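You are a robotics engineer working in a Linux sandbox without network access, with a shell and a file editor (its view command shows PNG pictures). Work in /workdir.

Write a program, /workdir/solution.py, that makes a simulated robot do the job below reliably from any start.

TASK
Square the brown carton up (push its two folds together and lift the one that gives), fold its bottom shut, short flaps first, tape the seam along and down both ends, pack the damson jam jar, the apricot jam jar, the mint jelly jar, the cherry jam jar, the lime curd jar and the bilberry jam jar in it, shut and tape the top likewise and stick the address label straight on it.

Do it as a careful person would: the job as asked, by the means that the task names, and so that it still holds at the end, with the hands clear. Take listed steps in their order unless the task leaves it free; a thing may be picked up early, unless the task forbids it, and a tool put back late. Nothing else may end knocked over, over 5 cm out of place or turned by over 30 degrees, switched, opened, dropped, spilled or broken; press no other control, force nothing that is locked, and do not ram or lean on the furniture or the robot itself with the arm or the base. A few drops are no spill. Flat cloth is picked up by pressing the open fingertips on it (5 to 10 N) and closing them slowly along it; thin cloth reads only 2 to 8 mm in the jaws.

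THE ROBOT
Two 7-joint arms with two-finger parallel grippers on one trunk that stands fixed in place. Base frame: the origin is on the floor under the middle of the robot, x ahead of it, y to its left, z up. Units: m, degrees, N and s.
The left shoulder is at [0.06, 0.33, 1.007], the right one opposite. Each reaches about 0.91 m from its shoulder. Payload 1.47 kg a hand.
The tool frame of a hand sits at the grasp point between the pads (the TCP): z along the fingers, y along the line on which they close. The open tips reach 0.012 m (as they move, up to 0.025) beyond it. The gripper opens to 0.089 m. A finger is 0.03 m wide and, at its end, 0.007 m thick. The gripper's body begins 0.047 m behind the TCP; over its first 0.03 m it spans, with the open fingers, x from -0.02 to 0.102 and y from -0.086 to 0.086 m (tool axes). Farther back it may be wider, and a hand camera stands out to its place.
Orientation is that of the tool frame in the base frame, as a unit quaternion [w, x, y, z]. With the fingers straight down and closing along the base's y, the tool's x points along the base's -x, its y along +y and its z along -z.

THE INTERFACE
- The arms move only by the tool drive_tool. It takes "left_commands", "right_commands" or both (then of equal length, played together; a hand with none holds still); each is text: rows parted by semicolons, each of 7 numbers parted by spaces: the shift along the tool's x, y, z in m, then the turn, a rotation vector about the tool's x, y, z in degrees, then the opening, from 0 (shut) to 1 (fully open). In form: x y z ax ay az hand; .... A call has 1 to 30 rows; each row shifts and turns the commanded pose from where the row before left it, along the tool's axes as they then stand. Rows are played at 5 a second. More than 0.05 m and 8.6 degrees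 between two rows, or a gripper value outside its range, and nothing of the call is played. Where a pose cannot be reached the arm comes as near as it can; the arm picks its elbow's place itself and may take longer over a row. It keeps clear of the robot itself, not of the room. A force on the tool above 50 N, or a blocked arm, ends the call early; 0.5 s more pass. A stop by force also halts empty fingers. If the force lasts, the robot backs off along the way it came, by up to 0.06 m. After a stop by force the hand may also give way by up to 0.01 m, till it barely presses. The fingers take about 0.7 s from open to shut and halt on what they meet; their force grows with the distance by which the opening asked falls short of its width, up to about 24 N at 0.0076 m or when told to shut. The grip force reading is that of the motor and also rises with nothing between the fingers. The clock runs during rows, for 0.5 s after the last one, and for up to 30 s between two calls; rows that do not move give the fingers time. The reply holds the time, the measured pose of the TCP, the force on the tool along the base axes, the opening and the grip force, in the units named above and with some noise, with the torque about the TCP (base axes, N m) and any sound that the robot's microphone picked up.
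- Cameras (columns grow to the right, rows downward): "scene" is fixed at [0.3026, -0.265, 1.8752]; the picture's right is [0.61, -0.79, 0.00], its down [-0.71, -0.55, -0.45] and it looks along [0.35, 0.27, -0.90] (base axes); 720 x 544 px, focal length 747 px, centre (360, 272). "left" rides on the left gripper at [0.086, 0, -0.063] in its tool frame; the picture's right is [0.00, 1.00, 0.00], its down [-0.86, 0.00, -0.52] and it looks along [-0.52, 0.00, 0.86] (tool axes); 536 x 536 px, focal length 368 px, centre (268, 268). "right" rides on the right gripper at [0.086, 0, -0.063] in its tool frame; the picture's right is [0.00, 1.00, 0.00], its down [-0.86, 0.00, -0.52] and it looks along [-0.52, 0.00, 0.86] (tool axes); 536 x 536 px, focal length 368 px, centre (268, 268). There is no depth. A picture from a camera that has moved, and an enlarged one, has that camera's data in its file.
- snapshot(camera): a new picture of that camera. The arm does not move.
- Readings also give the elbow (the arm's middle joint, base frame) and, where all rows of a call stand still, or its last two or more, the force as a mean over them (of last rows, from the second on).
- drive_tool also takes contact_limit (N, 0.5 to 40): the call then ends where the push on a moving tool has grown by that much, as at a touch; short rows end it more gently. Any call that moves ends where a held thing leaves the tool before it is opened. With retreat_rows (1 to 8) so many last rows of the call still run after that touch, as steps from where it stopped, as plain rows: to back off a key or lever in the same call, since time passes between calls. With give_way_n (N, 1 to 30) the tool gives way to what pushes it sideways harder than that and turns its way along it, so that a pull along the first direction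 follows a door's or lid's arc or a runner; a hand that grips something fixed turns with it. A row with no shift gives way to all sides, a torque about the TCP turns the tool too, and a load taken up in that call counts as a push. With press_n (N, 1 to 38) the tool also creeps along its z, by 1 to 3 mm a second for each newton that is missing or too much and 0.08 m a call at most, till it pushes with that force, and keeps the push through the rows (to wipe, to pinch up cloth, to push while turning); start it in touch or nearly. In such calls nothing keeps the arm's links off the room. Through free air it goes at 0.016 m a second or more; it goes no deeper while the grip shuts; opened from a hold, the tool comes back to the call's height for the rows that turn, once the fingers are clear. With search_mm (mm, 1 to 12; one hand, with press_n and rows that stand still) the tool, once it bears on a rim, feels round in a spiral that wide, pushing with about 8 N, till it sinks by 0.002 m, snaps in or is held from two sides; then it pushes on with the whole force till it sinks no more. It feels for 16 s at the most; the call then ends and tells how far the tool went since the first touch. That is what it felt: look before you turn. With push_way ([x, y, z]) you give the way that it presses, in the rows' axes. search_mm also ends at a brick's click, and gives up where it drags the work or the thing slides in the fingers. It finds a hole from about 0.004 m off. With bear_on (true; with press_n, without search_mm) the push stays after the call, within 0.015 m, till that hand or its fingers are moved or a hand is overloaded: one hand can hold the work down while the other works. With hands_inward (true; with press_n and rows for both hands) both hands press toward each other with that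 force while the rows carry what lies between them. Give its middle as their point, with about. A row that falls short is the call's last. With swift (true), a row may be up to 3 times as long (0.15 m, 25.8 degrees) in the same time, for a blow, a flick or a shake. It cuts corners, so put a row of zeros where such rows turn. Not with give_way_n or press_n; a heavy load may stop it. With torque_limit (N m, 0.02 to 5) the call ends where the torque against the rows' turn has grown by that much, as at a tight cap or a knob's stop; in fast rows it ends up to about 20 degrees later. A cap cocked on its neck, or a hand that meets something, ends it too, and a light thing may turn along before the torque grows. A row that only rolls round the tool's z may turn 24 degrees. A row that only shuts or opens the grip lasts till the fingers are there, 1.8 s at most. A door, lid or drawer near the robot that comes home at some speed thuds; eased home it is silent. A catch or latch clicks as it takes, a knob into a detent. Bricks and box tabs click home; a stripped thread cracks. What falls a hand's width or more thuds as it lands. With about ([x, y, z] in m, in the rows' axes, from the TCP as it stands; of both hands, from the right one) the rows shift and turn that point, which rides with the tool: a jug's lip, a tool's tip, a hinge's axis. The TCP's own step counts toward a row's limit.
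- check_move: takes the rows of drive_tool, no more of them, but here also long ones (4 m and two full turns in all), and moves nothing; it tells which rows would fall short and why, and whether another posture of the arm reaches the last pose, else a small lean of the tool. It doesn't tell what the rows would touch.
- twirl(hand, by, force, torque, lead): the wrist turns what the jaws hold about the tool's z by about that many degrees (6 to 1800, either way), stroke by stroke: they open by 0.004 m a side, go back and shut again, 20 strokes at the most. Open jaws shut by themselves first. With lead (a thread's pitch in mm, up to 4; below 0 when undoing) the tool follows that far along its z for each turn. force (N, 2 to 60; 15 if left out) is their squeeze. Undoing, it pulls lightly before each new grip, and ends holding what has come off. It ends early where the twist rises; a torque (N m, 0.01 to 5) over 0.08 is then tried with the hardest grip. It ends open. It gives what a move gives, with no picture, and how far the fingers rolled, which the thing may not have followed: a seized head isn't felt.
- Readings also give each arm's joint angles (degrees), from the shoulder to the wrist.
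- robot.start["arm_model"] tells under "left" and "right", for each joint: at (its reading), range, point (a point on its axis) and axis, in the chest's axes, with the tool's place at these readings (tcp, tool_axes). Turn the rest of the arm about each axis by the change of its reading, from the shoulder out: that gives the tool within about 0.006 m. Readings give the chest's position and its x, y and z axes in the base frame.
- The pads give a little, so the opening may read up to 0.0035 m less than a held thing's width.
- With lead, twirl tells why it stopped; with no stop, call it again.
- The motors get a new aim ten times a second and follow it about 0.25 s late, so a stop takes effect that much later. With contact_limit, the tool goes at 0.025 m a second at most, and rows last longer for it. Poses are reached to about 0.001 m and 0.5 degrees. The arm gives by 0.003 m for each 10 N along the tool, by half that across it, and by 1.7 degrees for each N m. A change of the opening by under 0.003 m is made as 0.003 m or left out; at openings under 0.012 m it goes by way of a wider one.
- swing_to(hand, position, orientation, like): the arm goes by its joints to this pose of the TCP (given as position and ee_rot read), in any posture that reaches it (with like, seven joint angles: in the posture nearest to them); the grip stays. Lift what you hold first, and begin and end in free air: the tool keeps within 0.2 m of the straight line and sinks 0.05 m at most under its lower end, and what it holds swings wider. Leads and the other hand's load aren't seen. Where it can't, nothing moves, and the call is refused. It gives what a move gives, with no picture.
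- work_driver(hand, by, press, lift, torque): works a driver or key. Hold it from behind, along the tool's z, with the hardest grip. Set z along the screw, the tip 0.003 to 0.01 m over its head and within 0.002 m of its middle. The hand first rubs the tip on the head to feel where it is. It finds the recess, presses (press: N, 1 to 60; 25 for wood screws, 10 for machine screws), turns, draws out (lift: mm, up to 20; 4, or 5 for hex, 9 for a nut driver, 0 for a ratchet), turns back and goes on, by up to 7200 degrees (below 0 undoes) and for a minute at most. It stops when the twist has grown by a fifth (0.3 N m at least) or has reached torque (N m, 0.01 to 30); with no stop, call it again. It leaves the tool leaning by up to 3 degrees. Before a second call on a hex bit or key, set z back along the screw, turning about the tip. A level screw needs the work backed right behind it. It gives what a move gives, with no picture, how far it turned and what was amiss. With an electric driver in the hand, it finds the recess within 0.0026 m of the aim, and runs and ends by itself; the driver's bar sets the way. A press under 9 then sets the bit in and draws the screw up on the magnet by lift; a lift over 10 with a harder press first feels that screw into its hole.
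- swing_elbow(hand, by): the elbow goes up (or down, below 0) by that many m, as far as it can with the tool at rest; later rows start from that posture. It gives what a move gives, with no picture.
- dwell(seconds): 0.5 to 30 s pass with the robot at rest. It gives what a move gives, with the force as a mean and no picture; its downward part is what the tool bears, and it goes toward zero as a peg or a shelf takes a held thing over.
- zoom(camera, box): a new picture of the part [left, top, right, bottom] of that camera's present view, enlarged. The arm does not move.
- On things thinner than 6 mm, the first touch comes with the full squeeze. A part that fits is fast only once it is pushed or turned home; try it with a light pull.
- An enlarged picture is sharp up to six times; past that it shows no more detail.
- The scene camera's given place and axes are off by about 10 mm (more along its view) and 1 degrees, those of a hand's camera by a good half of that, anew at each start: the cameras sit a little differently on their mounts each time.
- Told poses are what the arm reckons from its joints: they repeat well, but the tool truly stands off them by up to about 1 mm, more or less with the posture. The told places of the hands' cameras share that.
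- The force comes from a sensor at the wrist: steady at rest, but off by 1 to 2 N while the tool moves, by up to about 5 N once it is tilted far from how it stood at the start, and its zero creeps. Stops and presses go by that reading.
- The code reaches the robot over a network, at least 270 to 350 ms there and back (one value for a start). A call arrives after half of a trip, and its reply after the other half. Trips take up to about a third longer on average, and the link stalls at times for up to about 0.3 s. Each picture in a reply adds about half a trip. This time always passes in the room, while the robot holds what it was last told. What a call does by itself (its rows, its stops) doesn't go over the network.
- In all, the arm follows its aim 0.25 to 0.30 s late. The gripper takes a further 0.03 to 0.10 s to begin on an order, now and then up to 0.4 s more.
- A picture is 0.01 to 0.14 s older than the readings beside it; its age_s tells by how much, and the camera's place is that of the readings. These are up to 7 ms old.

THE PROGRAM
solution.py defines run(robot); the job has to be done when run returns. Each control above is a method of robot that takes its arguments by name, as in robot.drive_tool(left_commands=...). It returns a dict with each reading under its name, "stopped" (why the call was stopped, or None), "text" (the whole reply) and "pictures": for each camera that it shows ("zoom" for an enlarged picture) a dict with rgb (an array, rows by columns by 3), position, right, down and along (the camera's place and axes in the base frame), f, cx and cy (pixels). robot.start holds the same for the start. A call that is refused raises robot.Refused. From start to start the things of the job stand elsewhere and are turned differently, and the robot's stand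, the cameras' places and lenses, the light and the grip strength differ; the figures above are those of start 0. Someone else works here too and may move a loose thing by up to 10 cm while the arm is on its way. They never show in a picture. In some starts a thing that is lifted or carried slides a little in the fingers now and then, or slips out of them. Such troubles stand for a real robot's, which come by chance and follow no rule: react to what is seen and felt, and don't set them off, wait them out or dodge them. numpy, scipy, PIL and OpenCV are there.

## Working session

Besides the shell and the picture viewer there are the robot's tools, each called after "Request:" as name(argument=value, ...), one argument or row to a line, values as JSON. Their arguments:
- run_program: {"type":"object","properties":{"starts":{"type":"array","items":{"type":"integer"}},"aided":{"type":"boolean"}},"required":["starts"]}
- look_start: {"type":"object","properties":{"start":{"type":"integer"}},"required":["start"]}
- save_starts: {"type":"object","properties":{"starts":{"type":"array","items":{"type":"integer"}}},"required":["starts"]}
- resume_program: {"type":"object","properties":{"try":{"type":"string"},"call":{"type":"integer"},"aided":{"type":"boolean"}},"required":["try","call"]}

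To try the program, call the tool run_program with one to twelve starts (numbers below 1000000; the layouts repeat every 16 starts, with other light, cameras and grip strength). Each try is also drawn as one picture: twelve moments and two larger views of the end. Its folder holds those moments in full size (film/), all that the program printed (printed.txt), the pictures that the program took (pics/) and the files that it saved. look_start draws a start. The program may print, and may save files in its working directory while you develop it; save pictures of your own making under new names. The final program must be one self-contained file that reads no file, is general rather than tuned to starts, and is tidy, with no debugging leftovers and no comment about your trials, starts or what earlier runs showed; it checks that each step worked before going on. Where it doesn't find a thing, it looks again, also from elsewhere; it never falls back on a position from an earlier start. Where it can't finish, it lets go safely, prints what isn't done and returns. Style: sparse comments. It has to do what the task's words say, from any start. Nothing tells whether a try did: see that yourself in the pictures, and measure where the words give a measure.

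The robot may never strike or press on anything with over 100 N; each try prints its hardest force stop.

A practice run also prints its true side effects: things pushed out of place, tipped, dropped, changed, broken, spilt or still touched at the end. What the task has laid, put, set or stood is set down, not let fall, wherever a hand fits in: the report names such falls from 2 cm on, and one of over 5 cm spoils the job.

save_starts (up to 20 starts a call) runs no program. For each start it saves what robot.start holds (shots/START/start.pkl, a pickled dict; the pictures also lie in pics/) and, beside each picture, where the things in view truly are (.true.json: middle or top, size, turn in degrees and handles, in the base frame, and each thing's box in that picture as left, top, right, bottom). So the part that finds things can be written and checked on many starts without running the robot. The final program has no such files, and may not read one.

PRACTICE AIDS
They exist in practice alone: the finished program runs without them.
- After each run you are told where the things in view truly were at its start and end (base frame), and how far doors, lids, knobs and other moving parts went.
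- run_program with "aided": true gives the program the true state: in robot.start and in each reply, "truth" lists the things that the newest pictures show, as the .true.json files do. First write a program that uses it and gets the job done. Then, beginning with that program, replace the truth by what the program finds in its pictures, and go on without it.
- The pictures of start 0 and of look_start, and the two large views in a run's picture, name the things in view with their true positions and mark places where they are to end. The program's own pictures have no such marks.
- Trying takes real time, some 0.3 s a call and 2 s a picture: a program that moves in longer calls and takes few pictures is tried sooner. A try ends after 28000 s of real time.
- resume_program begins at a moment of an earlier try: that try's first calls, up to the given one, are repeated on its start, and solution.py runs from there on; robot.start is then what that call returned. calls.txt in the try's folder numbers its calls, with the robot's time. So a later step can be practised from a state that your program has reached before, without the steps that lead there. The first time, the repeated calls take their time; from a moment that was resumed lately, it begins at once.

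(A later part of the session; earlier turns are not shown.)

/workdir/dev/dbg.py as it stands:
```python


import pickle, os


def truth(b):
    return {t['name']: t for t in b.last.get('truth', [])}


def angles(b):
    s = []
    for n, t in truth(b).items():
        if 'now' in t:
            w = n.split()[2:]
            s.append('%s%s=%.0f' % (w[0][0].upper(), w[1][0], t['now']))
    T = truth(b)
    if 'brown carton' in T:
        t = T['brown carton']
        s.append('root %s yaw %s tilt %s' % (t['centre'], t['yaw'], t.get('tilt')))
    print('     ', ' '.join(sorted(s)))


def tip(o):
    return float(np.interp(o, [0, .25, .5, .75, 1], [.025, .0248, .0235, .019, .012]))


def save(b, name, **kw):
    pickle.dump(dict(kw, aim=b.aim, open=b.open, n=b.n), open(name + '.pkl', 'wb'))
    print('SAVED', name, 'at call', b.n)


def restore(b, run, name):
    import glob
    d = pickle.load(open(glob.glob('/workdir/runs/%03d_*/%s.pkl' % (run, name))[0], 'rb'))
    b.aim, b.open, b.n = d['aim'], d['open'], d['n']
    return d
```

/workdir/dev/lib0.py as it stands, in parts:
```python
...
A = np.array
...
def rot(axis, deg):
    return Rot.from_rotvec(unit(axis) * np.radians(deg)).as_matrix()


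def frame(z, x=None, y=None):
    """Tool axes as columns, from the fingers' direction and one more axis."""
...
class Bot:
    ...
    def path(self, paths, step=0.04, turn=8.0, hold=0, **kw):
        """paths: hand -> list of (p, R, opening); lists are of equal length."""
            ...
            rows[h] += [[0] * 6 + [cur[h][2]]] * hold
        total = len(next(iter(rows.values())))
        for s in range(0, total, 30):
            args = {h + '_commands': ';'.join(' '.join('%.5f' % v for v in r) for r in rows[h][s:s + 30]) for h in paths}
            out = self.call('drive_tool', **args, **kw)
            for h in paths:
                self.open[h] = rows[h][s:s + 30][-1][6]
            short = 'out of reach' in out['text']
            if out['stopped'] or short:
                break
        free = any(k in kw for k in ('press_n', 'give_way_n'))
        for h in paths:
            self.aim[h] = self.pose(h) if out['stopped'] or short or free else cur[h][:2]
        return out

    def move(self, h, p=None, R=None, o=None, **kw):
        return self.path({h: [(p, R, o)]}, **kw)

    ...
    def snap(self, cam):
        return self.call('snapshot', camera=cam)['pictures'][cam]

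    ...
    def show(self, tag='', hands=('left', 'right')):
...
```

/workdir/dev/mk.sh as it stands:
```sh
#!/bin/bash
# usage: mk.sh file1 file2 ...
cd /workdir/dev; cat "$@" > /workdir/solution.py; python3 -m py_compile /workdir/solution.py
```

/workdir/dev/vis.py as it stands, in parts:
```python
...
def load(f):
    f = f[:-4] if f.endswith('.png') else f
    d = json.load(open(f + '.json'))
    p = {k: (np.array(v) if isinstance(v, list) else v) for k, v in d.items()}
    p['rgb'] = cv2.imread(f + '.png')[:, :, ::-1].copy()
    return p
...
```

Request:
resume_program(
  try="runs/015_start7",
  call=40,
  aided=true,
)

```text
start 7: the program ran to its end; ended at 139 s after 14 calls; force stops 0; side effects: none; picture: runs/016_start7/film.png
truly, at the start (base frame, m): damson jam jar middle [0.458, 0.333, 0.772], turned 129.0 degrees; brown carton inside top [0.56, 0.085, 0.828], turned -90.0 degrees; apricot jam jar middle [0.779, 0.159, 0.772], turned -10.0 degrees; mint jelly jar middle [0.763, 0.256, 0.772], turned -133.0 degrees; cherry jam jar middle [0.784, -0.215, 0.772], turned -85.0 degrees; lime curd jar middle [0.489, -0.253, 0.772], turned 7.0 degrees; bilberry jam jar middle [0.695, -0.262, 0.772], turned -99.0 degrees; address label middle [0.63, 0.385, 0.816], turned -90.0 degrees; brown carton left bottom flap middle [0.515, 0.12, 0.749], turned to 0.0 degrees (shut 90.0, open 0.0); brown carton back bottom flap middle [0.511, -0.085, 0.752], turned to 0.0 degrees (shut 90.0, open 0.0); brown carton front bottom flap middle [0.511, 0.085, 0.742], turned to 0.0 degrees (shut 90.0, open 0.0); brown carton left wall middle [0.605, 0.12, 0.749], turned to 2.0 degrees (shut 90.0, open 0.0); brown carton back wall middle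 [0.605, -0.085, 0.752], turned to 178.0 degrees (shut 90.0, open 0.0); label feeder middle [0.656, 0.385, 0.777], turned -90.0 degrees; brown carton left top flap middle [0.695, 0.12, 0.749], turned to 0.0 degrees (shut 90.0, open 0.0)
truly, at the end (base frame, m): brown carton middle [0.517, 0.0, 0.876], turned -90.0 degrees; damson jam jar middle [0.458, 0.333, 0.772], turned 129.0 degrees; brown carton inside top [0.604, 0.001, 0.921], turned -90.0 degrees; apricot jam jar middle [0.779, 0.159, 0.772], turned -10.0 degrees; mint jelly jar middle [0.763, 0.256, 0.772], turned -133.0 degrees; cherry jam jar middle [0.784, -0.215, 0.772], turned -85.0 degrees; lime curd jar middle [0.489, -0.253, 0.772], turned 7.0 degrees; address label middle [0.63, 0.385, 0.816], turned -90.0 degrees; brown carton left bottom flap middle [0.603, 0.08, 0.939], turned to 68.0 degrees (shut 90.0, open 0.0); brown carton right bottom flap middle [0.606, -0.082, 0.936], turned to 72.7 degrees (shut 90.0, open 0.0); brown carton left wall middle [0.604, 0.12, 0.876], turned to 88.3 degrees (shut 90.0, open 0.0); brown carton right wall middle [0.605, -0.123, 0.876], turned to 88.3 degrees (shut 90.0, open 0.0); brown carton back bottom flap middle [0.691, -0.003, 0.97], turned to 0.0 degrees (shut 90.0, open 0.0); brown carton front bottom flap middle [0.517, 0.0, 0.97], turned to 0.1 degrees (shut 90.0, open 0.0); brown carton back wall middle [0.691, -0.003, 0.876], turned to 91.7 degrees (shut 90.0, open 0.0); brown carton left top flap middle [0.604, 0.12, 0.787], turned to -0.0 degrees (shut 90.0, open 0.0)
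truly, parts that move: brown carton left bottom flap turns from 90 (shut) to 0 (open) degrees: 0 at the start, 0 to 128.2 on the way, 68 at the end; brown carton back bottom flap turns from 90 (shut) to 0 (open) degrees: 0 at the start, 0 to 0 on the way, 0 at the end; brown carton front bottom flap turns from 90 (shut) to 0 (open) degrees: 0 at the start, 0 to 0.1 on the way, 0.1 at the end; brown carton left wall turns from 90 (shut) to 0 (open) degrees: 2 at the start, 2 to 89.9 on the way, 88.3 at the end; brown carton back wall turns from 90 (shut) to 0 (open) degrees: 178 at the start, 90.1 to 178 on the way, 91.7 at the end; brown carton left top flap turns from 90 (shut) to 0 (open) degrees: 0 at the start, 0 to 0 on the way, -0 at the end; brown carton right wall turns from 90 (shut) to 0 (open) degrees: 88.4 at the start, 86.8 to 89.9 on the way, 88.3 at the end; brown carton right bottom flap turns from 90 (shut) to 0 (open) degrees: -0 at the start, -0 to 136.4 on the way, 72.7 at the end
[42 t=87] ready | L 0.603 0.174 1.001 e(0.3 0.8 0.6) F(-0.4 0.0 0.5) o=0.0 | R 0.603 -0.174 1.002 e(-0.1 -0.6 1.1) F(-0.1 -0.7 0.3) o=0.0
[-31.9, 21.4, 50.9, 94.5, -3.3, 67.3, 107.6] [35.4, 16.6, -28.7, 93.6, 22.9, 71.0, 90.5]
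      Bb=0 Fb=0 Lb=-0 Lt=-0 Lw=90 Rb=-0 Rw=90 root [0.516, 0.0, 0.876] yaw -90.0 tilt 90
[44 t=90] push 45 45 | L 0.604 0.103 0.989 e(1.2 3.8 1.5) F(-0.1 4.2 1.5) o=0.0 | R 0.604 -0.102 0.989 e(1.3 -2.9 2.3) F(0.2 -5.3 1.2) o=0.0
      Bb=0 Bw=91 Fb=0 Lb=42 Lw=89 Rb=42 Rw=89 root [0.518, 0.001, 0.876] yaw -90.0 tilt 90
[45 t=92] push 90 100 | L 0.604 0.067 0.956 e(0.8 0.9 3.3) F(-0.4 1.9 4.3) o=0.0 | R 0.604 -0.065 0.948 e(1.4 -0.2 3.8) F(0.6 -2.3 3.9) o=0.0
      Bb=0 Bw=91 Fb=0 Lb=86 Lw=89 Rb=95 Rw=89 root [0.518, 0.0, 0.876] yaw -90.0 tilt 90
[46 t=95] back 40 40 | L 0.603 0.104 0.991 e(-0.4 0.4 0.2) F(-0.3 -0.4 0.3) o=0.0 | R 0.603 -0.104 0.991 e(0.3 -0.1 0.9) F(-0.2 -0.6 0.1) o=0.0
      Bb=0 Bw=91 Fb=0 Lb=44 Lw=89 Rb=49 Rw=89 root [0.517, 0.0, 0.876] yaw -90.0 tilt 90
[47 t=97] back 10 10 | L 0.603 0.134 1.001 e(-0.5 0.3 0.5) F(-0.3 -0.4 0.1) o=0.0 | R 0.603 -0.133 1.001 e(0.2 -0.1 0.5) F(-0.1 -0.5 -0.2) o=0.0
      Bb=0 Bw=91 Fb=0 Lb=44 Lw=89 Rb=49 Rw=89 root [0.517, 0.0, 0.876] yaw -90.0 tilt 90
[48 t=101] push 110 120 | L 0.603 0.065 0.938 e(0.4 -0.1 3.4) F(0.1 0.2 4.3) o=0.0 | R 0.603 -0.059 0.924 e(0.2 1.0 2.2) F(0.0 -0.5 3.1) o=0.0
      Bb=0 Bw=91 Fb=0 Lb=107 Lw=89 Rb=117 Rw=89 root [0.518, 0.0, 0.876] yaw -90.0 tilt 90
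[49 t=104] back 30 30 | L 0.603 0.113 0.996 e(-0.3 0.2 0.8) F(-0.3 -0.5 0.2) o=0.0 | R 0.603 -0.113 0.996 e(-0.1 -0.4 0.4) F(-0.2 -0.6 -0.1) o=0.0
      Bb=0 Bw=91 Fb=0 Lb=56 Lw=89 Rb=61 Rw=89 root [0.517, 0.0, 0.876] yaw -90.0 tilt 90
[50 t=108] push 130 140 | L 0.603 0.064 0.914 e(-0.5 -1.0 2.2) F(-0.5 -1.6 3.0) o=0.0 | R 0.603 -0.070 0.906 e(-0.2 1.1 1.8) F(0.7 1.6 1.9) o=0.0
      Bb=0 Bw=92 Fb=0 Lb=128 Lw=88 Rb=136 Rw=88 root [0.517, 0.0, 0.876] yaw -90.0 tilt 90
SAVED over at call 50
[51 t=111] back 30 30 | L 0.603 0.113 0.996 e(-0.4 0.5 0.6) F(-0.4 -0.6 0.3) o=0.0 | R 0.603 -0.114 0.997 e(0.1 -0.7 1.2) F(0.1 -0.6 -0.0) o=0.0
      Bb=0 Bw=92 Fb=0 Lb=68 Lw=88 Rb=73 Rw=88 root [0.517, 0.0, 0.876] yaw -90.0 tilt 90
      Bb=0 Bw=92 Fb=0 Lb=68 Lw=88 Rb=73 Rw=88 root [0.517, 0.0, 0.876] yaw -90.0 tilt 90
      Bb=0 Bw=92 Fb=0 Lb=68 Lw=88 Rb=73 Rw=88 root [0.517, 0.0, 0.876] yaw -90.0 tilt 90
SAVED short at call 54
```

```bash
cd /workdir/dev
cat >> dbg.py <<'EOF'

def touch(P, n, R, o=0.0, gap=0.0):
    w = o * 0.0444 + 0.003
    reach = 0.012 * abs(R[:, 0] @ n) + w * abs(R[:, 1] @ n) + 0.004
    return A(P) - R[:, 2] * (tip(o) - 0.004) + A(n) * (reach + gap), R, o


def gunpose(roller, th, s):
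    a = -np.sin(np.radians(th)) * s - np.cos(np.radians(th)) * Z
    c = -np.cross(s, Z)
    return A(roller) - 0.186 * a + 0.032 * np.cross(c, a) + 0.003 * c, frame(-c, x=a)

EOF
cat > e1.py <<'EOF'
def run(robot):
    b = Bot(robot)
    restore(b, 16, 'short')
    C = A([0.604, 0.0, 0.876])
    H = {'left': 1, 'right': -1}
    def go(L, **kw):
        return b.path({h: [x[h] for x in L] for h in H}, **kw)
    def flap(h, ang, r=0.06, gap=0.0):
        s = H[h]
        R = frame(A([0, -s * 0.45, -1]), x=s * Y)
        hinge = C + A([-s * 0.087, s * 0.06, 0.0505])
        a = np.radians(ang)
        u = A([s * np.sin(a), 0, np.cos(a)]); n = A([-s * np.cos(a), 0, np.sin(a)])
        return touch(hinge + r * u, n, R, 0, 0.002 + gap)
    go([{h: (b.aim[h][0] + [0, 0, 0.07], None, 0) for h in H}])
    go([{h: (flap(h, 0, gap=0.03)[0] + [0, 0, 0.07], flap(h, 0)[1]) for h in H}, {h: flap(h, 0, gap=0.03) for h in H}]); b.show('ready')
    b.snap('scene'); angles(b)
    cur = {h: 0 for h in H}
    def to(l, r, tag):
        g = {'left': l, 'right': r}
        n = int(max(abs(g[h] - cur[h]) for h in H) / 10) + 1
        go([{h: flap(h, cur[h] + (g[h] - cur[h]) * k / n) for h in H} for k in range(1, n + 1)], hold=2)
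        cur.update(g); b.show('%s %d %d' % (tag, l, r)); angles(b)
    to(15, 15, 'push'); to(30, 30, 'push'); to(60, 60, 'push'); to(90, 90, 'push'); to(95, 95, 'push'); to(30, 30, 'back')
    go([{h: (b.aim[h][0] + [0, H[h] * 0.1, 0.1],) for h in H}]); b.snap('scene'); angles(b)
    T = truth(b)
    save(b, 'long')
    ro = A(T['red tape gun']['centre']) + [0.141, -0.05, 0]; ro[2] = 0.769
    print(T['red tape gun'])
    R = frame(-Z, x=X)
    g = ro + [-0.186, 0.032, 0.003]
    b.move('right', g + [0, 0, 0.2], R, 0.6)
    b.move('right', g, step=0.02)
    b.move('right', o=0, hold=4); b.show('shut', ['right'])
    b.move('right', g + [0, 0, 0.3], step=0.02, hold=2); b.show('lift', ['right'])
    RL = frame(A([0, -0.6, -1]), x=Y)
    P = C + [0, 0.07, 0.0525]
    b.move('left', *touch(P, Z, RL, 0.7, 0.09))
    b.move('left', *touch(P, Z, RL, 0.7, 0.0), step=0.008, hold=2); b.show('hold', ['left']); angles(b)
    b.move('left', *touch(P, Z, RL, 0.7, -0.008), step=0.008, hold=2); b.show('hold', ['left']); angles(b)
    b.move('left', *touch(P, Z, RL, 0.7, -0.016), step=0.008, hold=2); b.show('hold', ['left']); angles(b)
    b.snap('left'); b.snap('scene')
    save(b, 'hold')
EOF
./mk.sh lib0.py dbg.py e1.py
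```

```text
(no output)
```

Request:
resume_program(
  try="runs/016_start7",
  call=54,
  aided=true,
)

```text
start 7: the program crashed; ended at 153 s after 11 calls; force stops 6, the hardest at 75 N; side effects: none; picture: runs/017_start7/film.png
truly, at the start (base frame, m): damson jam jar middle [0.458, 0.333, 0.772], turned 129.0 degrees; brown carton inside top [0.56, 0.085, 0.828], turned -90.0 degrees; apricot jam jar middle [0.779, 0.159, 0.772], turned -10.0 degrees; mint jelly jar middle [0.763, 0.256, 0.772], turned -133.0 degrees; cherry jam jar middle [0.784, -0.215, 0.772], turned -85.0 degrees; lime curd jar middle [0.489, -0.253, 0.772], turned 7.0 degrees; bilberry jam jar middle [0.695, -0.262, 0.772], turned -99.0 degrees; address label middle [0.63, 0.385, 0.816], turned -90.0 degrees; brown carton left bottom flap middle [0.515, 0.12, 0.749], turned to 0.0 degrees (shut 90.0, open 0.0); brown carton back bottom flap middle [0.511, -0.085, 0.752], turned to 0.0 degrees (shut 90.0, open 0.0); brown carton front bottom flap middle [0.511, 0.085, 0.742], turned to 0.0 degrees (shut 90.0, open 0.0); brown carton left wall middle [0.605, 0.12, 0.749], turned to 2.0 degrees (shut 90.0, open 0.0); brown carton back wall middle [0.605, -0.085, 0.752], turned to 178.0 degrees (shut 90.0, open 0.0); label feeder middle [0.656, 0.385, 0.777], turned -90.0 degrees; brown carton left top flap middle [0.695, 0.12, 0.749], turned to 0.0 degrees (shut 90.0, open 0.0)
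truly, at the end (base frame, m): brown carton middle [0.541, 0.014, 0.876], turned -114.0 degrees; brown carton inside top [0.62, -0.021, 0.921], turned -114.0 degrees; apricot jam jar middle [0.779, 0.159, 0.772], turned -10.0 degrees; mint jelly jar middle [0.763, 0.256, 0.772], turned -133.0 degrees; cherry jam jar middle [0.784, -0.215, 0.772], turned -85.0 degrees; lime curd jar middle [0.489, -0.253, 0.772], turned 7.0 degrees; bilberry jam jar middle [0.695, -0.262, 0.772], turned -99.0 degrees; address label middle [0.63, 0.385, 0.816], turned -90.0 degrees; brown carton front bottom flap middle [0.542, 0.014, 0.97], turned to 1.1 degrees (shut 90.0, open 0.0); brown carton back bottom flap middle [0.699, -0.055, 0.97], turned to 1.0 degrees (shut 90.0, open 0.0); brown carton left bottom flap middle [0.653, 0.054, 0.939], turned to 68.0 degrees (shut 90.0, open 0.0); brown carton right bottom flap middle [0.588, -0.094, 0.936], turned to 72.6 degrees (shut 90.0, open 0.0); brown carton left wall middle [0.67, 0.091, 0.876], turned to 90.1 degrees (shut 90.0, open 0.0); brown carton right wall middle [0.571, -0.132, 0.876], turned to 90.1 degrees (shut 90.0, open 0.0); brown carton back wall middle [0.7, -0.055, 0.876], turned to 89.9 degrees (shut 90.0, open 0.0); brown carton left top flap middle [0.67, 0.091, 0.787], turned to -0.0 degrees (shut 90.0, open 0.0)
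truly, parts that move: brown carton left bottom flap turns from 90 (shut) to 0 (open) degrees: 0 at the start, 0 to 128.2 on the way, 68 at the end; brown carton back bottom flap turns from 90 (shut) to 0 (open) degrees: 0 at the start, 0 to 5.6 on the way, 1 at the end; brown carton front bottom flap turns from 90 (shut) to 0 (open) degrees: 0 at the start, 0 to 7 on the way, 1.1 at the end; brown carton left wall turns from 90 (shut) to 0 (open) degrees: 2 at the start, 2 to 90.7 on the way, 90.1 at the end; brown carton back wall turns from 90 (shut) to 0 (open) degrees: 178 at the start, 89.3 to 178 on the way, 89.9 at the end; brown carton left top flap turns from 90 (shut) to 0 (open) degrees: 0 at the start, 0 to 0 on the way, -0 at the end; brown carton right wall turns from 90 (shut) to 0 (open) degrees: 89.6 at the start, 88.3 to 90.7 on the way, 90.1 at the end; brown carton right bottom flap turns from 90 (shut) to 0 (open) degrees: -0 at the start, -0 to 136.4 on the way, 72.6 at the end
-2.8 3.3 6.6) o=0.0 | R 0.694 -0.080 1.029 e(0.0 0.0 0.0) F(2.6 -2.2 1.4) o=0.0 STOP stops so far: 2, the hardest at 65 N stopped in row 3 (left hand): the force on the tool passed its limit at 65 N (the readings are from after the stop); the commanded
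      Bb=5 Bw=90 Fb=6 Lb=68 Lw=90 Rb=73 Rw=90 root [0.526, 0.003, 0.876] yaw -95.0 tilt 90
[60 t=146] push 60 60 | L 0.537 0.068 1.029 e(0.0 0.0 0.0) F(-3.7 4.0 6.2) o=0.0 | R 0.691 -0.088 1.029 e(0.0 0.0 0.0) F(2.9 -1.2 2.2) o=0.0 STOP stops so far: 3, the hardest at 65 N stopped in row 3 (left hand): the force on the tool passed its limit at 57 N (the readings are from after the stop); the commanded
      Bb=6 Bw=90 Fb=7 Lb=68 Lw=90 Rb=73 Rw=90 root [0.528, 0.004, 0.876] yaw -98.0 tilt 90
[61 t=148] push 90 90 | L 0.549 0.068 1.028 e(0.0 0.0 0.0) F(-2.0 1.9 6.7) o=0.0 | R 0.689 -0.098 1.030 e(0.0 0.0 0.0) F(3.4 -1.0 3.3) o=0.0 STOP stops so far: 4, the hardest at 75 N stopped in row 3 (left hand): the force on the tool passed its limit at 75 N (the readings are from after the stop); the commanded
      Bb=6 Bw=90 Fb=7 Lb=68 Lw=90 Rb=73 Rw=90 root [0.535, 0.006, 0.876] yaw -104.0 tilt 90
[62 t=149] push 95 95 | L 0.553 0.067 1.028 e(0.0 0.0 0.0) F(-2.4 1.8 5.4) o=0.0 | R 0.684 -0.104 1.030 e(0.0 0.0 0.0) F(2.8 -3.0 3.7) o=0.0 STOP stops so far: 5, the hardest at 75 N stopped in row 3 (left hand): the force on the tool passed its limit at 57 N (the readings are from after the stop); the commanded
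      Bb=6 Bw=90 Fb=7 Lb=68 Lw=90 Rb=73 Rw=90 root [0.537, 0.007, 0.876] yaw -108.0 tilt 90
[63 t=150] back 30 30 | L 0.558 0.067 1.028 e(0.0 0.0 0.0) F(-3.4 2.9 6.7) o=0.0 | R 0.683 -0.110 1.030 e(0.0 0.0 0.0) F(2.4 -2.3 2.6) o=0.0 STOP stops so far: 6, the hardest at 75 N stopped in row 3 (left hand): the force on the tool passed its limit at 59 N (the readings are from after the stop); the commanded
      Bb=6 Bw=90 Fb=7 Lb=68 Lw=90 Rb=73 Rw=90 root [0.54, 0.008, 0.876] yaw -110.0 tilt 90
      Bb=1 Bw=90 Fb=1 Lb=68 Lw=90 Rb=73 Rw=90 root [0.541, 0.014, 0.876] yaw -114.0 tilt 90
SAVED long at call 65
Traceback (most recent call last):
  File "solution.py", line 236, in run
    ro = A(T['red tape gun']['centre']) + [0.141, -0.05, 0]; ro[2] = 0.769
           ~^^^^^^^^^^^^^^^^
KeyError: 'red tape gun'
```

```bash
cd /workdir/dev
python3 - <<'EOF'
s=open('lib0.py').read()
s=s.replace("""            if out['stopped'] or short:
                break
""","""            if out['stopped'] and 'passed its limit' in out['text']:
                self.show('HARD')
                raise SystemExit
            if out['stopped'] or short:
                break
""")
open('lib0.py','w').write(s)
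EOF
cat > e1.py <<'EOF'
def run(robot):
    b = Bot(robot)
    restore(b, 16, 'short')
    C = A([0.604, 0.0, 0.876])
    def flap(s, y, R, ang, r=0.06, gap=0.0, side=1):
        hinge = C + A([s * 0.087, y, 0.0505])
        a = np.radians(ang)
        u = A([-s * np.sin(a), 0, np.cos(a)]); n = side * A([s * np.cos(a), 0, np.sin(a)])
        return touch(hinge + r * u, n, R, 0, 0.002 + gap)
    def arc(h, f, a0, a1, tag, **kw):
        n = int(abs(a1 - a0) / 10) + 1
        b.path({h: [f(a) for a in np.linspace(a0, a1, n + 1)[1:]]}, hold=2, **kw); b.show(tag, [h]); angles(b)
    b.path({'left': [(b.aim['left'][0] + [0, 0, 0.1],)], 'right': [(b.aim['right'][0] + [0.05, -0.15, 0.12],)]})
    R = frame(A([-0.3, 0, -1]), x=Y)
    f = lambda a, **k: flap(-1, 0.03, R, a, r=0.07, side=-1, **k)
    b.path({'left': [(f(0, gap=0.02)[0] + [0, 0, 0.07], R), f(0, gap=0.02), f(0)]})
    b.snap('scene')
    arc('left', f, 0, -75, 'out')
    arc('left', f, -75, -20, 'back')
    RH = frame(rot(Y, -25) @ -Z, x=X)
    P = C + [-0.025, 0, 0.049]
    b.path({'left': [(b.aim['left'][0] + [0, 0, 0.08],), touch(P + [0, 0, .12], Z, RH, 1), touch(P + [0, 0, .05], Z, RH, 1)]})
    b.move('left', *touch(P, Z, RH, 1, -0.008), contact_limit=20, hold=2); b.show('hold', ['left']); angles(b)
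    RR = frame(A([0, 0.7, -1]), x=-Y)
    f = lambda a, **k: flap(1, -0.08, RR, a, r=0.055, **k)
    b.path({'right': [(f(0, gap=0.04)[0] + [0, -0.05, 0.07], RR), f(0, gap=0.04), f(0, gap=0.005)]}); b.show('ready', ['right'])
    b.snap('scene')
    arc('right', f, 0, 45, 'A', contact_limit=15)
    arc('right', f, 45, 92, 'A', contact_limit=15)
    b.move('left', b.aim['left'][0] + [-0.04, 0, 0.13]); b.show('off'); angles(b)
    RL = frame(A([0, -0.7, -1]), x=Y)
    g = lambda a, **k: flap(-1, 0.08, RL, a, r=0.055, **k)
    b.path({'left': [(g(-40, gap=0.03)[0] + [0, 0.12, 0.12], RL, 0), (g(-40, gap=0.03)[0] + [0, 0.12, 0], RL, 0), g(-40, gap=0.03)]}); b.show('ready', ['left']); angles(b)
    arc('left', g, -40, 0, 'B', contact_limit=15)
    arc('left', g, 0, 92, 'B', contact_limit=15)
    b.snap('scene'); save(b, 'shut')
    arc('left', g, 92, 30, 'B')
    arc('right', f, 92, 30, 'A')
    b.path({'left': [(b.aim['left'][0] + [0, 0.05, 0.1],)], 'right': [(b.aim['right'][0] + [0, -0.15, 0.12],)]}); b.snap('scene'); angles(b)
    save(b, 'long')
EOF
./mk.sh lib0.py dbg.py e1.py; grep -A8 '"red tape gun"' ../shots/7/pics/*scene.true.json | head -20 | tr -d '\n ' | cut -c1-400
```

```text
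(no output)
```

Request:
resume_program(
  try="runs/016_start7",
  call=54,
  aided=true,
)

```text
start 7: the program ran to its end; ended at 146 s after 4 calls; force stops 1, the hardest at 54 N; side effects: jam carton front bottom is still touched; picture: runs/018_start7/film.png
truly, at the start (base frame, m): damson jam jar middle [0.458, 0.333, 0.772], turned 129.0 degrees; brown carton inside top [0.56, 0.085, 0.828], turned -90.0 degrees; apricot jam jar middle [0.779, 0.159, 0.772], turned -10.0 degrees; mint jelly jar middle [0.763, 0.256, 0.772], turned -133.0 degrees; cherry jam jar middle [0.784, -0.215, 0.772], turned -85.0 degrees; lime curd jar middle [0.489, -0.253, 0.772], turned 7.0 degrees; bilberry jam jar middle [0.695, -0.262, 0.772], turned -99.0 degrees; address label middle [0.63, 0.385, 0.816], turned -90.0 degrees; brown carton left bottom flap middle [0.515, 0.12, 0.749], turned to 0.0 degrees (shut 90.0, open 0.0); brown carton back bottom flap middle [0.511, -0.085, 0.752], turned to 0.0 degrees (shut 90.0, open 0.0); brown carton front bottom flap middle [0.511, 0.085, 0.742], turned to 0.0 degrees (shut 90.0, open 0.0); brown carton left wall middle [0.605, 0.12, 0.749], turned to 2.0 degrees (shut 90.0, open 0.0); brown carton back wall middle [0.605, -0.085, 0.752], turned to 178.0 degrees (shut 90.0, open 0.0); label feeder middle [0.656, 0.385, 0.777], turned -90.0 degrees; brown carton left top flap middle [0.695, 0.12, 0.749], turned to 0.0 degrees (shut 90.0, open 0.0)
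truly, at the end (base frame, m): brown carton middle [0.485, 0.0, 0.873], turned -90.0 degrees; damson jam jar middle [0.458, 0.333, 0.772], turned 129.0 degrees; brown carton inside top [0.559, 0.001, 0.936], turned -90.0 degrees; apricot jam jar middle [0.779, 0.159, 0.772], turned -10.0 degrees; mint jelly jar middle [0.763, 0.256, 0.772], turned -133.0 degrees; cherry jam jar middle [0.784, -0.215, 0.772], turned -85.0 degrees; lime curd jar middle [0.489, -0.253, 0.772], turned 7.0 degrees; bilberry jam jar middle [0.695, -0.262, 0.772], turned -99.0 degrees; address label middle [0.63, 0.385, 0.816], turned -90.0 degrees; brown carton front bottom flap middle [0.462, 0.0, 0.964], turned to -1.1 degrees (shut 90.0, open 0.0); brown carton left bottom flap middle [0.553, 0.08, 0.954], turned to 67.8 degrees (shut 90.0, open 0.0); brown carton right bottom flap middle [0.557, -0.083, 0.951], turned to 72.4 degrees (shut 90.0, open 0.0); brown carton back bottom flap middle [0.632, -0.004, 1.004], turned to 0.0 degrees (shut 90.0, open 0.0); brown carton left wall middle [0.569, 0.12, 0.893], turned to 88.2 degrees (shut 90.0, open 0.0); brown carton back wall middle [0.654, -0.004, 0.913], turned to 91.8 degrees (shut 90.0, open 0.0); brown carton right wall middle [0.57, -0.124, 0.893], turned to 88.2 degrees (shut 90.0, open 0.0)
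truly, parts that move: brown carton left bottom flap turns from 90 (shut) to 0 (open) degrees: 0 at the start, 0 to 68 on the way, 67.8 at the end; brown carton back bottom flap turns from 90 (shut) to 0 (open) degrees: 0 at the start, 0 to 0 on the way, 0 at the end; brown carton front bottom flap turns from 90 (shut) to 0 (open) degrees: 0 at the start, -1.6 to 0.1 on the way, -1.1 at the end; brown carton left wall turns from 90 (shut) to 0 (open) degrees: 2 at the start, 2 to 88.3 on the way, 88.2 at the end; brown carton back wall turns from 90 (shut) to 0 (open) degrees: 178 at the start, 91.7 to 178 on the way, 91.8 at the end; brown carton left top flap turns from 90 (shut) to 0 (open) degrees: 0 at the start, 0 to 0 on the way, -0 at the end; brown carton right bottom flap turns from 90 (shut) to 0 (open) degrees: 72.7 at the start, 72.4 to 72.7 on the way, 72.4 at the end; brown carton right wall turns from 90 (shut) to 0 (open) degrees: 88.3 at the start, 88.2 to 88.3 on the way, 88.2 at the end
[58 t=145] HARD | L 0.466 0.027 1.019 e(-88.7 -9.7 -68.4) F(-0.9 -1.3 -0.6) o=0.0 | R 0.652 -0.264 1.119 e(-0.8 -1.0 3.2) F(0.3 0.3 1.7) o=0.0 STOP stops so far: 1, the hardest at 54 N stopped in row 9 (left hand): the force on the tool passed its limit at 54 N (the readings are from after the stop); the commanded
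```

```bash
cd /workdir/dev; python3 - <<'EOF'
import json,glob
d=json.load(open(glob.glob('../shots/7/pics/*scene.true.json')[0]))
print(type(d), (d if isinstance(d,list) else list(d.items()))[0])
L=d if isinstance(d,list) else d['things']
for t in L: print({k:v for k,v in t.items() if k!='box'})
EOF
ls ../tmp | head -50
```

```text
<class 'dict'> ('time_s', 0.0)
{'name': 'damson jam jar', 'centre': [0.458, 0.333, 0.772], 'size': [0.05, 0.05, 0.065], 'yaw': 129.0, 'tilt': 0, 'foot_top_z': [0.74, 0.805]}
{'name': 'brown carton inside', 'top': [0.56, 0.085, 0.828], 'size': [0.228, 0.158], 'yaw': -90.0}
{'name': 'apricot jam jar', 'centre': [0.779, 0.159, 0.772], 'size': [0.05, 0.05, 0.065], 'yaw': -10.0, 'tilt': 0, 'foot_top_z': [0.74, 0.805]}
{'name': 'mint jelly jar', 'centre': [0.763, 0.256, 0.772], 'size': [0.05, 0.05, 0.065], 'yaw': -133.0, 'tilt': 0, 'foot_top_z': [0.74, 0.805]}
{'name': 'cherry jam jar', 'centre': [0.784, -0.215, 0.772], 'size': [0.05, 0.05, 0.065], 'yaw': -85.0, 'tilt': 0, 'foot_top_z': [0.74, 0.805]}
{'name': 'lime curd jar', 'centre': [0.489, -0.253, 0.772], 'size': [0.05, 0.05, 0.065], 'yaw': 7.0, 'tilt': 0, 'foot_top_z': [0.74, 0.805]}
{'name': 'bilberry jam jar', 'centre': [0.695, -0.262, 0.772], 'size': [0.05, 0.05, 0.065], 'yaw': -99.0, 'tilt': 0, 'foot_top_z': [0.74, 0.805]}
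{'name': 'address label', 'centre': [0.63, 0.385, 0.816], 'size': [0.076, 0.114, 0.0], 'yaw': -90.0, 'tilt': 0, 'foot_top_z': [0.815, 0.816]}
{'name': 'brown carton left bottom flap', 'centre': [0.515, 0.12, 0.749], 'handles': [[0.48, 0.093, 0.75]], 'moves': 'turns', 'axis': [0.0, -1.0, 0.03], 'pivot': [0.558, 0.12, 0.749], 'now': 0.0, 'shut_open': [90.0, 0.0]}
{'name': 'brown carton back bottom flap', 'centre': [0.511, -0.085, 0.752], 'handles': [[0.476, -0.124, 0.752]], 'moves': 'turns', 'axis': [0.0, -1.0, 0.0], 'pivot': [0.554, -0.085, 0.752], 'now': 0.0, 'shut_open': [90.0, 0.0]}
{'name': 'brown carton front bottom flap', 'centre': [0.511, 0.085, 0.742], 'handles': [[0.476, 0.124, 0.742]], 'moves': 'turns', 'axis': [0.0, 1.0, 0.0], 'pivot': [0.554, 0.085, 0.742], 'now': 0.0, 'shut_open': [90.0, 0.0]}
{'name': 'brown carton left wall', 'centre': [0.605, 0.12, 0.749], 'moves': 'turns', 'axis': [-1.0, 0.0, 0.0], 'pivot': [0.605, 0.035, 0.75], 'now': 2.0, 'shut_open': [90.0, 0.0]}
{'name': 'brown carton back wall', 'centre': [0.605, -0.085, 0.752], 'moves': 'turns', 'axis': [-1.0, 0.0, 0.0], 'pivot': [0.605, -0.205, 0.75], 'now': 178.0, 'shut_open': [90.0, 0.0]}
{'name': 'label feeder', 'centre': [0.656, 0.385, 0.777], 'size': [0.12, 0.118, 0.075], 'yaw': -90.0, 'tilt': 0, 'foot_top_z': [0.74, 0.815]}
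{'name': 'brown carton left top flap', 'centre': [0.695, 0.12, 0.749], 'handles': [[0.73, 0.12, 0.749]], 'moves': 'turns', 'axis': [0.0, 1.0, -0.03], 'pivot': [0.652, 0.12, 0.749], 'now': 0.0, 'shut_open': [90.0, 0.0]}
a.png
b.png
g0.png
g1.png
g2.png
g3.png
```

```bash
cd /workdir/dev; cat > layouts.py <<'EOF'
import json,glob,numpy as np,cv2
def things(s):
    T={}
    for f in glob.glob('/workdir/shots/%d/pics/*.true.json'%s):
        for t in json.load(open(f))['things']: T[t['name']]=t
    return T
if __name__=='__main__':
    ims=[]
    for s in range(16):
        T=things(s); im=np.full((230,400,3),255,np.uint8)
        px=lambda p:(int(200-p[1]*320),int(230-(p[0]-0.28)*320))
        def rect(c,sz,yaw,col):
            a=np.radians(yaw);u=np.array([np.cos(a),np.sin(a)]);v=np.array([-u[1],u[0]])
            cv2.polylines(im,[np.array([px(np.array(c[:2])+u*i*sz[0]/2+v*j*sz[1]/2) for i,j in((1,1),(1,-1),(-1,-1),(-1,1))])],True,col,1)
        for x in(.4,.5,.6,.7,.8): cv2.line(im,px((x,.6)),px((x,-.6)),(230,230,230))
        cv2.line(im,px((.3,0)),px((1,0)),(230,230,230))
        for n,t in T.items():
            if 'jar' in n: cv2.circle(im,px(t['centre']),8,(0,0,255),1); cv2.putText(im,n[:2],px(t['centre']),0,.3,(0,0,0))
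            elif n in('label feeder','red tape gun','address label') : rect(t['centre'],t['size'],t['yaw'],(0,128,0))
            elif 'leaflet' in n or 'card' in n: rect(t['centre'],t['size'],t['yaw'],(200,0,0))
        t=T.get('brown carton inside'); 
        if t:
            a=np.radians(t['yaw']);u=np.array([np.cos(a),np.sin(a)]);v=np.array([-u[1],u[0]])
            c=np.array(t['top'][:2])+u*0.085+v*0.045
            rect(c,(.41,.274),t['yaw'],(0,100,200)); cv2.putText(im,'%d: %.2f %.2f %d'%(s,*c,t['yaw']),(5,15),0,.45,(0,0,0))
        ims.append(im)
    cv2.imwrite('/workdir/tmp/a.png',np.vstack([np.hstack(ims[i:i+4]) for i in range(0,16,4)]))
    print(set(n for s in range(16) for n in things(s) if 'carton' not in n))
EOF
python3 layouts.py
```

```text
{'mint jelly jar', 'damson jam jar', 'apricot jam jar', 'bilberry jam jar', 'cherry jam jar', 'red tape gun', 'label feeder', 'address label', 'lime curd jar'}
```

View /workdir/tmp/a.png

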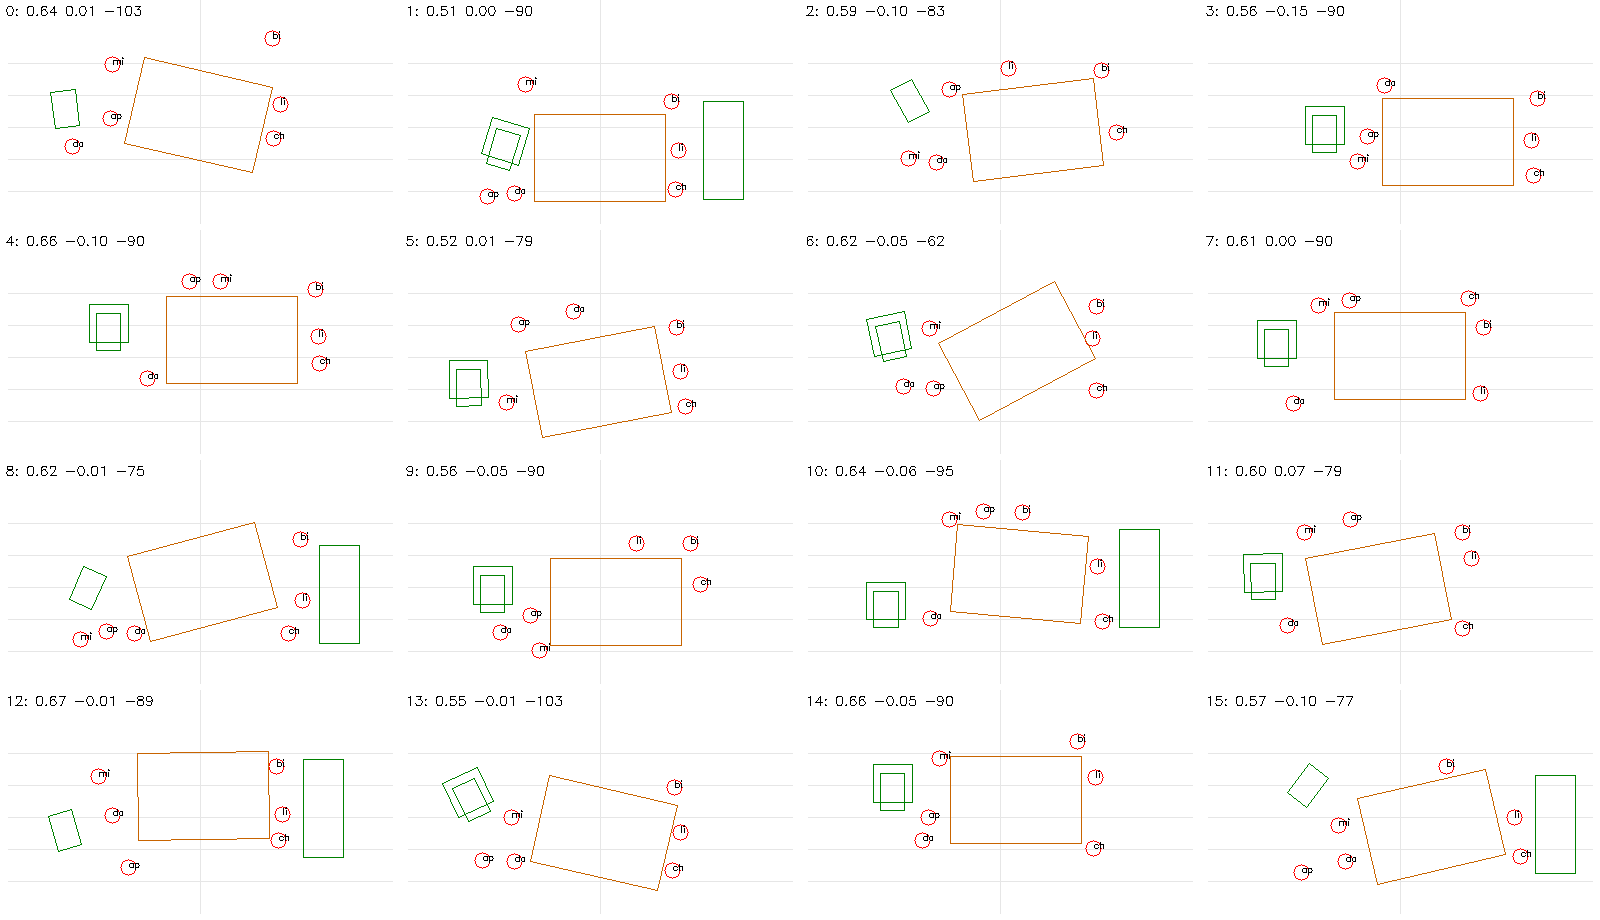

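```bash
cd /workdir/dev
cat > e1.py <<'EOF'
def run(robot):
    b = Bot(robot)
    restore(b, 15, 'free'); b.n = 40
    C = A([0.603, 0.0, 0.876])
    H = {'left': 1, 'right': -1}
    def go(L, **kw):
        return b.path({h: [x[h] for x in L] for h in H}, **kw)
    def pinch(C, yaw, o, up=0.0, ang=0, lean=1):
        Q = rot(Z, yaw)
        out = {}
        for h, s in H.items():
            F = rot(Y, s * ang)
            R = Q @ F @ frame(A([0, -(0.3 if s > 0 else -0.15) * lean, -1]), x=-Y)
            out[h] = (C + Q @ (A([s * 0.087, 0, 0.0505]) + F @ A([0, 0, 0.0865 + up])), R, o)
        return out
    go([{h: (b.aim[h][0] + [0, 0, 0.2], None, 0.5) for h in H}])
    g = pinch(C, 0, 0.5, 0.06)
    go([{h: (g[h][0] + [0, H[h] * 0.15, 0], g[h][1]) for h in H}, g]); b.show('above'); print(b.last['left_joint angles'], b.last['right_joint angles'])
    go([pinch(C, 0, 0.5)], step=0.02)
    go([pinch(C, 0, 0)], hold=4); b.show('pinch'); b.snap('scene'); angles(b)
    C2 = A([0.57, 0.03, 0.876])
    go([pinch(C + (C2 - C) * k + [0, 0, 0.012], 90 * k, 0, lean=1 - k) for k in np.linspace(0, 1, 16)], hold=1); b.show('turned'); angles(b)
    go([pinch(C2, 90, 0, lean=0)], step=0.006, hold=2); b.show('down'); angles(b); print(b.last['left_joint angles'], b.last['right_joint angles'])
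    save(b, 'turned')
    go([pinch(C2, 90, 0.15, lean=0)])
    for a0, a1 in ((0, 30), (30, 60), (60, 75), (75, 35)):
        go([pinch(C2, 90, 0.15, ang=a, lean=0) for a in np.linspace(a0, a1, 6)[1:]], hold=2); b.show(a1); angles(b)
    go([pinch(C2, 90, 0.5, ang=35, lean=0), pinch(C2, 90, 0.5, 0.06, ang=35, lean=0)], step=0.02); b.snap('scene'); angles(b)
    save(b, 'spread')
EOF
./mk.sh lib0.py dbg.py e1.py
```

```text
(no output)
```

Request:
resume_program(
  try="runs/015_start7",
  call=40,
  aided=true,
)

```text
start 7: the program ran to its end; ended at 114 s after 14 calls; force stops 0; side effects: none; picture: runs/019_start7/film.png
truly, at the start (base frame, m): damson jam jar middle [0.458, 0.333, 0.772], turned 129.0 degrees; brown carton inside top [0.56, 0.085, 0.828], turned -90.0 degrees; apricot jam jar middle [0.779, 0.159, 0.772], turned -10.0 degrees; mint jelly jar middle [0.763, 0.256, 0.772], turned -133.0 degrees; cherry jam jar middle [0.784, -0.215, 0.772], turned -85.0 degrees; lime curd jar middle [0.489, -0.253, 0.772], turned 7.0 degrees; bilberry jam jar middle [0.695, -0.262, 0.772], turned -99.0 degrees; address label middle [0.63, 0.385, 0.816], turned -90.0 degrees; brown carton left bottom flap middle [0.515, 0.12, 0.749], turned to 0.0 degrees (shut 90.0, open 0.0); brown carton back bottom flap middle [0.511, -0.085, 0.752], turned to 0.0 degrees (shut 90.0, open 0.0); brown carton front bottom flap middle [0.511, 0.085, 0.742], turned to 0.0 degrees (shut 90.0, open 0.0); brown carton left wall middle [0.605, 0.12, 0.749], turned to 2.0 degrees (shut 90.0, open 0.0); brown carton back wall middle [0.605, -0.085, 0.752], turned to 178.0 degrees (shut 90.0, open 0.0); label feeder middle [0.656, 0.385, 0.777],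 turned -90.0 degrees; brown carton left top flap middle [0.695, 0.12, 0.749], turned to 0.0 degrees (shut 90.0, open 0.0)
truly, at the end (base frame, m): brown carton middle [0.569, -0.056, 0.876], turned 1.0 degrees; damson jam jar middle [0.458, 0.333, 0.772], turned 129.0 degrees; brown carton inside top [0.568, 0.031, 0.921], turned 1.0 degrees; apricot jam jar middle [0.779, 0.159, 0.772], turned -10.0 degrees; mint jelly jar middle [0.763, 0.256, 0.772], turned -133.0 degrees; cherry jam jar middle [0.784, -0.215, 0.772], turned -85.0 degrees; lime curd jar middle [0.489, -0.253, 0.772], turned 7.0 degrees; bilberry jam jar middle [0.695, -0.262, 0.772], turned -99.0 degrees; brown carton back bottom flap middle [0.565, 0.143, 0.962], turned to -35.0 degrees (shut 90.0, open 0.0); brown carton front bottom flap middle [0.569, -0.08, 0.963], turned to -34.4 degrees (shut 90.0, open 0.0); brown carton back wall middle [0.565, 0.118, 0.876], turned to 89.4 degrees (shut 90.0, open 0.0); brown carton right bottom flap middle [0.689, 0.032, 0.966], turned to -0.0 degrees (shut 90.0, open 0.0); brown carton left bottom flap middle [0.445, 0.03, 0.966], turned to -0.0 degrees (shut 90.0, open 0.0); brown carton right wall middle [0.689, 0.033, 0.876], turned to 90.6 degrees (shut 90.0, open 0.0); brown carton left wall middle [0.445, 0.03, 0.876], turned to 90.6 degrees (shut 90.0, open 0.0); brown carton back top flap middle [0.565, 0.118, 0.783], turned to 0.2 degrees (shut 90.0, open 0.0)
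truly, parts that move: brown carton left bottom flap turns from 90 (shut) to 0 (open) degrees: 0 at the start, 0 to 0 on the way, -0 at the end; brown carton back bottom flap turns from 90 (shut) to 0 (open) degrees: 0 at the start, -70.4 to 3.1 on the way, -35 at the end; brown carton front bottom flap turns from 90 (shut) to 0 (open) degrees: 0 at the start, -69.2 to 0.7 on the way, -34.4 at the end; brown carton left wall turns from 90 (shut) to 0 (open) degrees: 2 at the start, 2 to 92.4 on the way, 90.6 at the end; brown carton back wall turns from 90 (shut) to 0 (open) degrees: 178 at the start, 87.6 to 178 on the way, 89.4 at the end; brown carton left top flap turns from 90 (shut) to 0 (open) degrees: 0 at the start, 0 to 0 on the way, -0 at the end; brown carton right wall turns from 90 (shut) to 0 (open) degrees: 89.6 at the start, 89.6 to 92.4 on the way, 90.6 at the end; brown carton right bottom flap turns from 90 (shut) to 0 (open) degrees: -0 at the start, -0 to -0 on the way, -0 at the end
[42 t=88] above | L 0.689 0.082 1.072 e(0.0 0.0 0.0) F(-0.8 -1.1 -0.2) o=44.9 | R 0.516 -0.075 1.073 e(0.0 0.0 0.0) F(-0.3 -0.6 -0.7) o=44.9 left hand out of reach, approached as far as the arm can: row 17 (row 17: the arm is stretched; short by 0.007 m and 0.0 degrees)
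[5.1, 56.4, 51.2, 23.6, -27.4, 100.0, -62.3] [24.6, 5.2, 1.4, 94.5, 7.8, 76.6, 114.5]
[44 t=92] pinch | L 0.690 0.001 1.013 e(0.0 0.6 -0.2) F(-0.1 -0.8 0.1) o=3.6 | R 0.515 -0.000 1.013 e(-0.5 -0.1 -0.2) F(-0.1 0.1 0.1) o=3.6
      Bb=-0 Bw=90 Fb=-0 Lb=-0 Lw=90 Rb=-0 Rw=90 root [0.516, 0.001, 0.876] yaw -90.0 tilt 90
[46 t=94] turned | L 0.690 0.001 1.014 e(0.0 0.0 0.0) F(-0.1 -0.8 0.3) o=3.6 | R 0.516 -0.001 1.024 e(0.0 0.0 0.0) F(0.0 0.1 -1.3) o=3.6 left hand out of reach, approached as far as the arm can: row 1 (row 1: the arm is stretched; short by 0.011 m and 0.0 degrees)
      Bb=3 Bt=-0 Bw=90 Fb=-3 Ft=1 Lb=-0 Lt=-0 Lw=90 Rb=-0 Rw=90 root [0.513, -0.001, 0.888] yaw -90.0 tilt 93
[47 t=101] down | L 0.570 0.117 1.013 e(-0.4 -0.2 0.1) F(-0.4 0.9 -0.5) o=3.6 | R 0.570 -0.056 1.014 e(0.1 0.9 0.8) F(-0.4 -0.5 -0.1) o=3.6
      Bb=-0 Bt=-0 Bw=88 Fb=1 Ft=1 Lb=-0 Lw=92 Rb=-0 Rt=-0 Rw=92 root [0.572, -0.057, 0.877] yaw 0.0 tilt 90
[-8.6, 16.9, 36.9, 91.8, -11.0, 73.9, 30.2] [19.5, 21.3, 11.1, 81.8, -4.1, 77.8, 30.7]
SAVED turned at call 47
[49 t=105] 30 | L 0.570 0.156 1.003 e(-0.4 -3.9 1.3) F(-0.1 -4.9 2.2) o=13.7 | R 0.569 -0.096 1.005 e(-0.6 4.4 3.2) F(-0.5 2.9 2.2) o=13.7
      Bb=-23 Bt=0 Bw=89 Fb=-23 Ft=1 Lb=-0 Lw=91 Rb=-0 Rt=-0 Rw=91 root [0.569, -0.056, 0.876] yaw 1.0 tilt 90
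[50 t=107] 60 | L 0.570 0.190 0.972 e(0.2 -1.8 1.8) F(-0.5 -2.2 4.6) o=13.7 | R 0.571 -0.129 0.974 e(0.6 3.0 4.0) F(-0.9 -1.1 3.2) o=13.7
      Bb=-55 Bt=0 Bw=89 Fb=-54 Ft=1 Lb=-0 Lw=91 Rb=-0 Rt=-0 Rw=91 root [0.57, -0.056, 0.876] yaw 1.0 tilt 90
[51 t=109] 75 | L 0.570 0.199 0.950 e(0.3 -1.3 1.3) F(-2.1 -1.1 4.5) o=13.7 | R 0.571 -0.139 0.952 e(0.7 1.9 3.5) F(-1.0 -2.5 2.4) o=13.7
      Bb=-70 Bt=0 Bw=89 Fb=-69 Ft=1 Lb=-0 Lw=91 Rb=-0 Rt=-0 Rw=91 root [0.57, -0.056, 0.876] yaw 1.0 tilt 90
[52 t=111] 35 | L 0.570 0.166 0.998 e(-0.2 -0.7 0.2) F(-0.6 -0.9 0.3) o=12.7 | R 0.571 -0.105 0.999 e(0.5 1.5 1.4) F(0.2 -1.7 -0.3) o=12.7
      Bb=-35 Bt=0 Bw=89 Fb=-34 Ft=1 Lb=-0 Lw=91 Rb=-0 Rt=-0 Rw=91 root [0.569, -0.056, 0.876] yaw 1.0 tilt 90
      Bb=-35 Bt=0 Bw=89 Fb=-34 Ft=1 Lb=-0 Lw=91 Rb=-0 Rt=-0 Rw=91 root [0.569, -0.056, 0.876] yaw 1.0 tilt 90
SAVED spread at call 54
```

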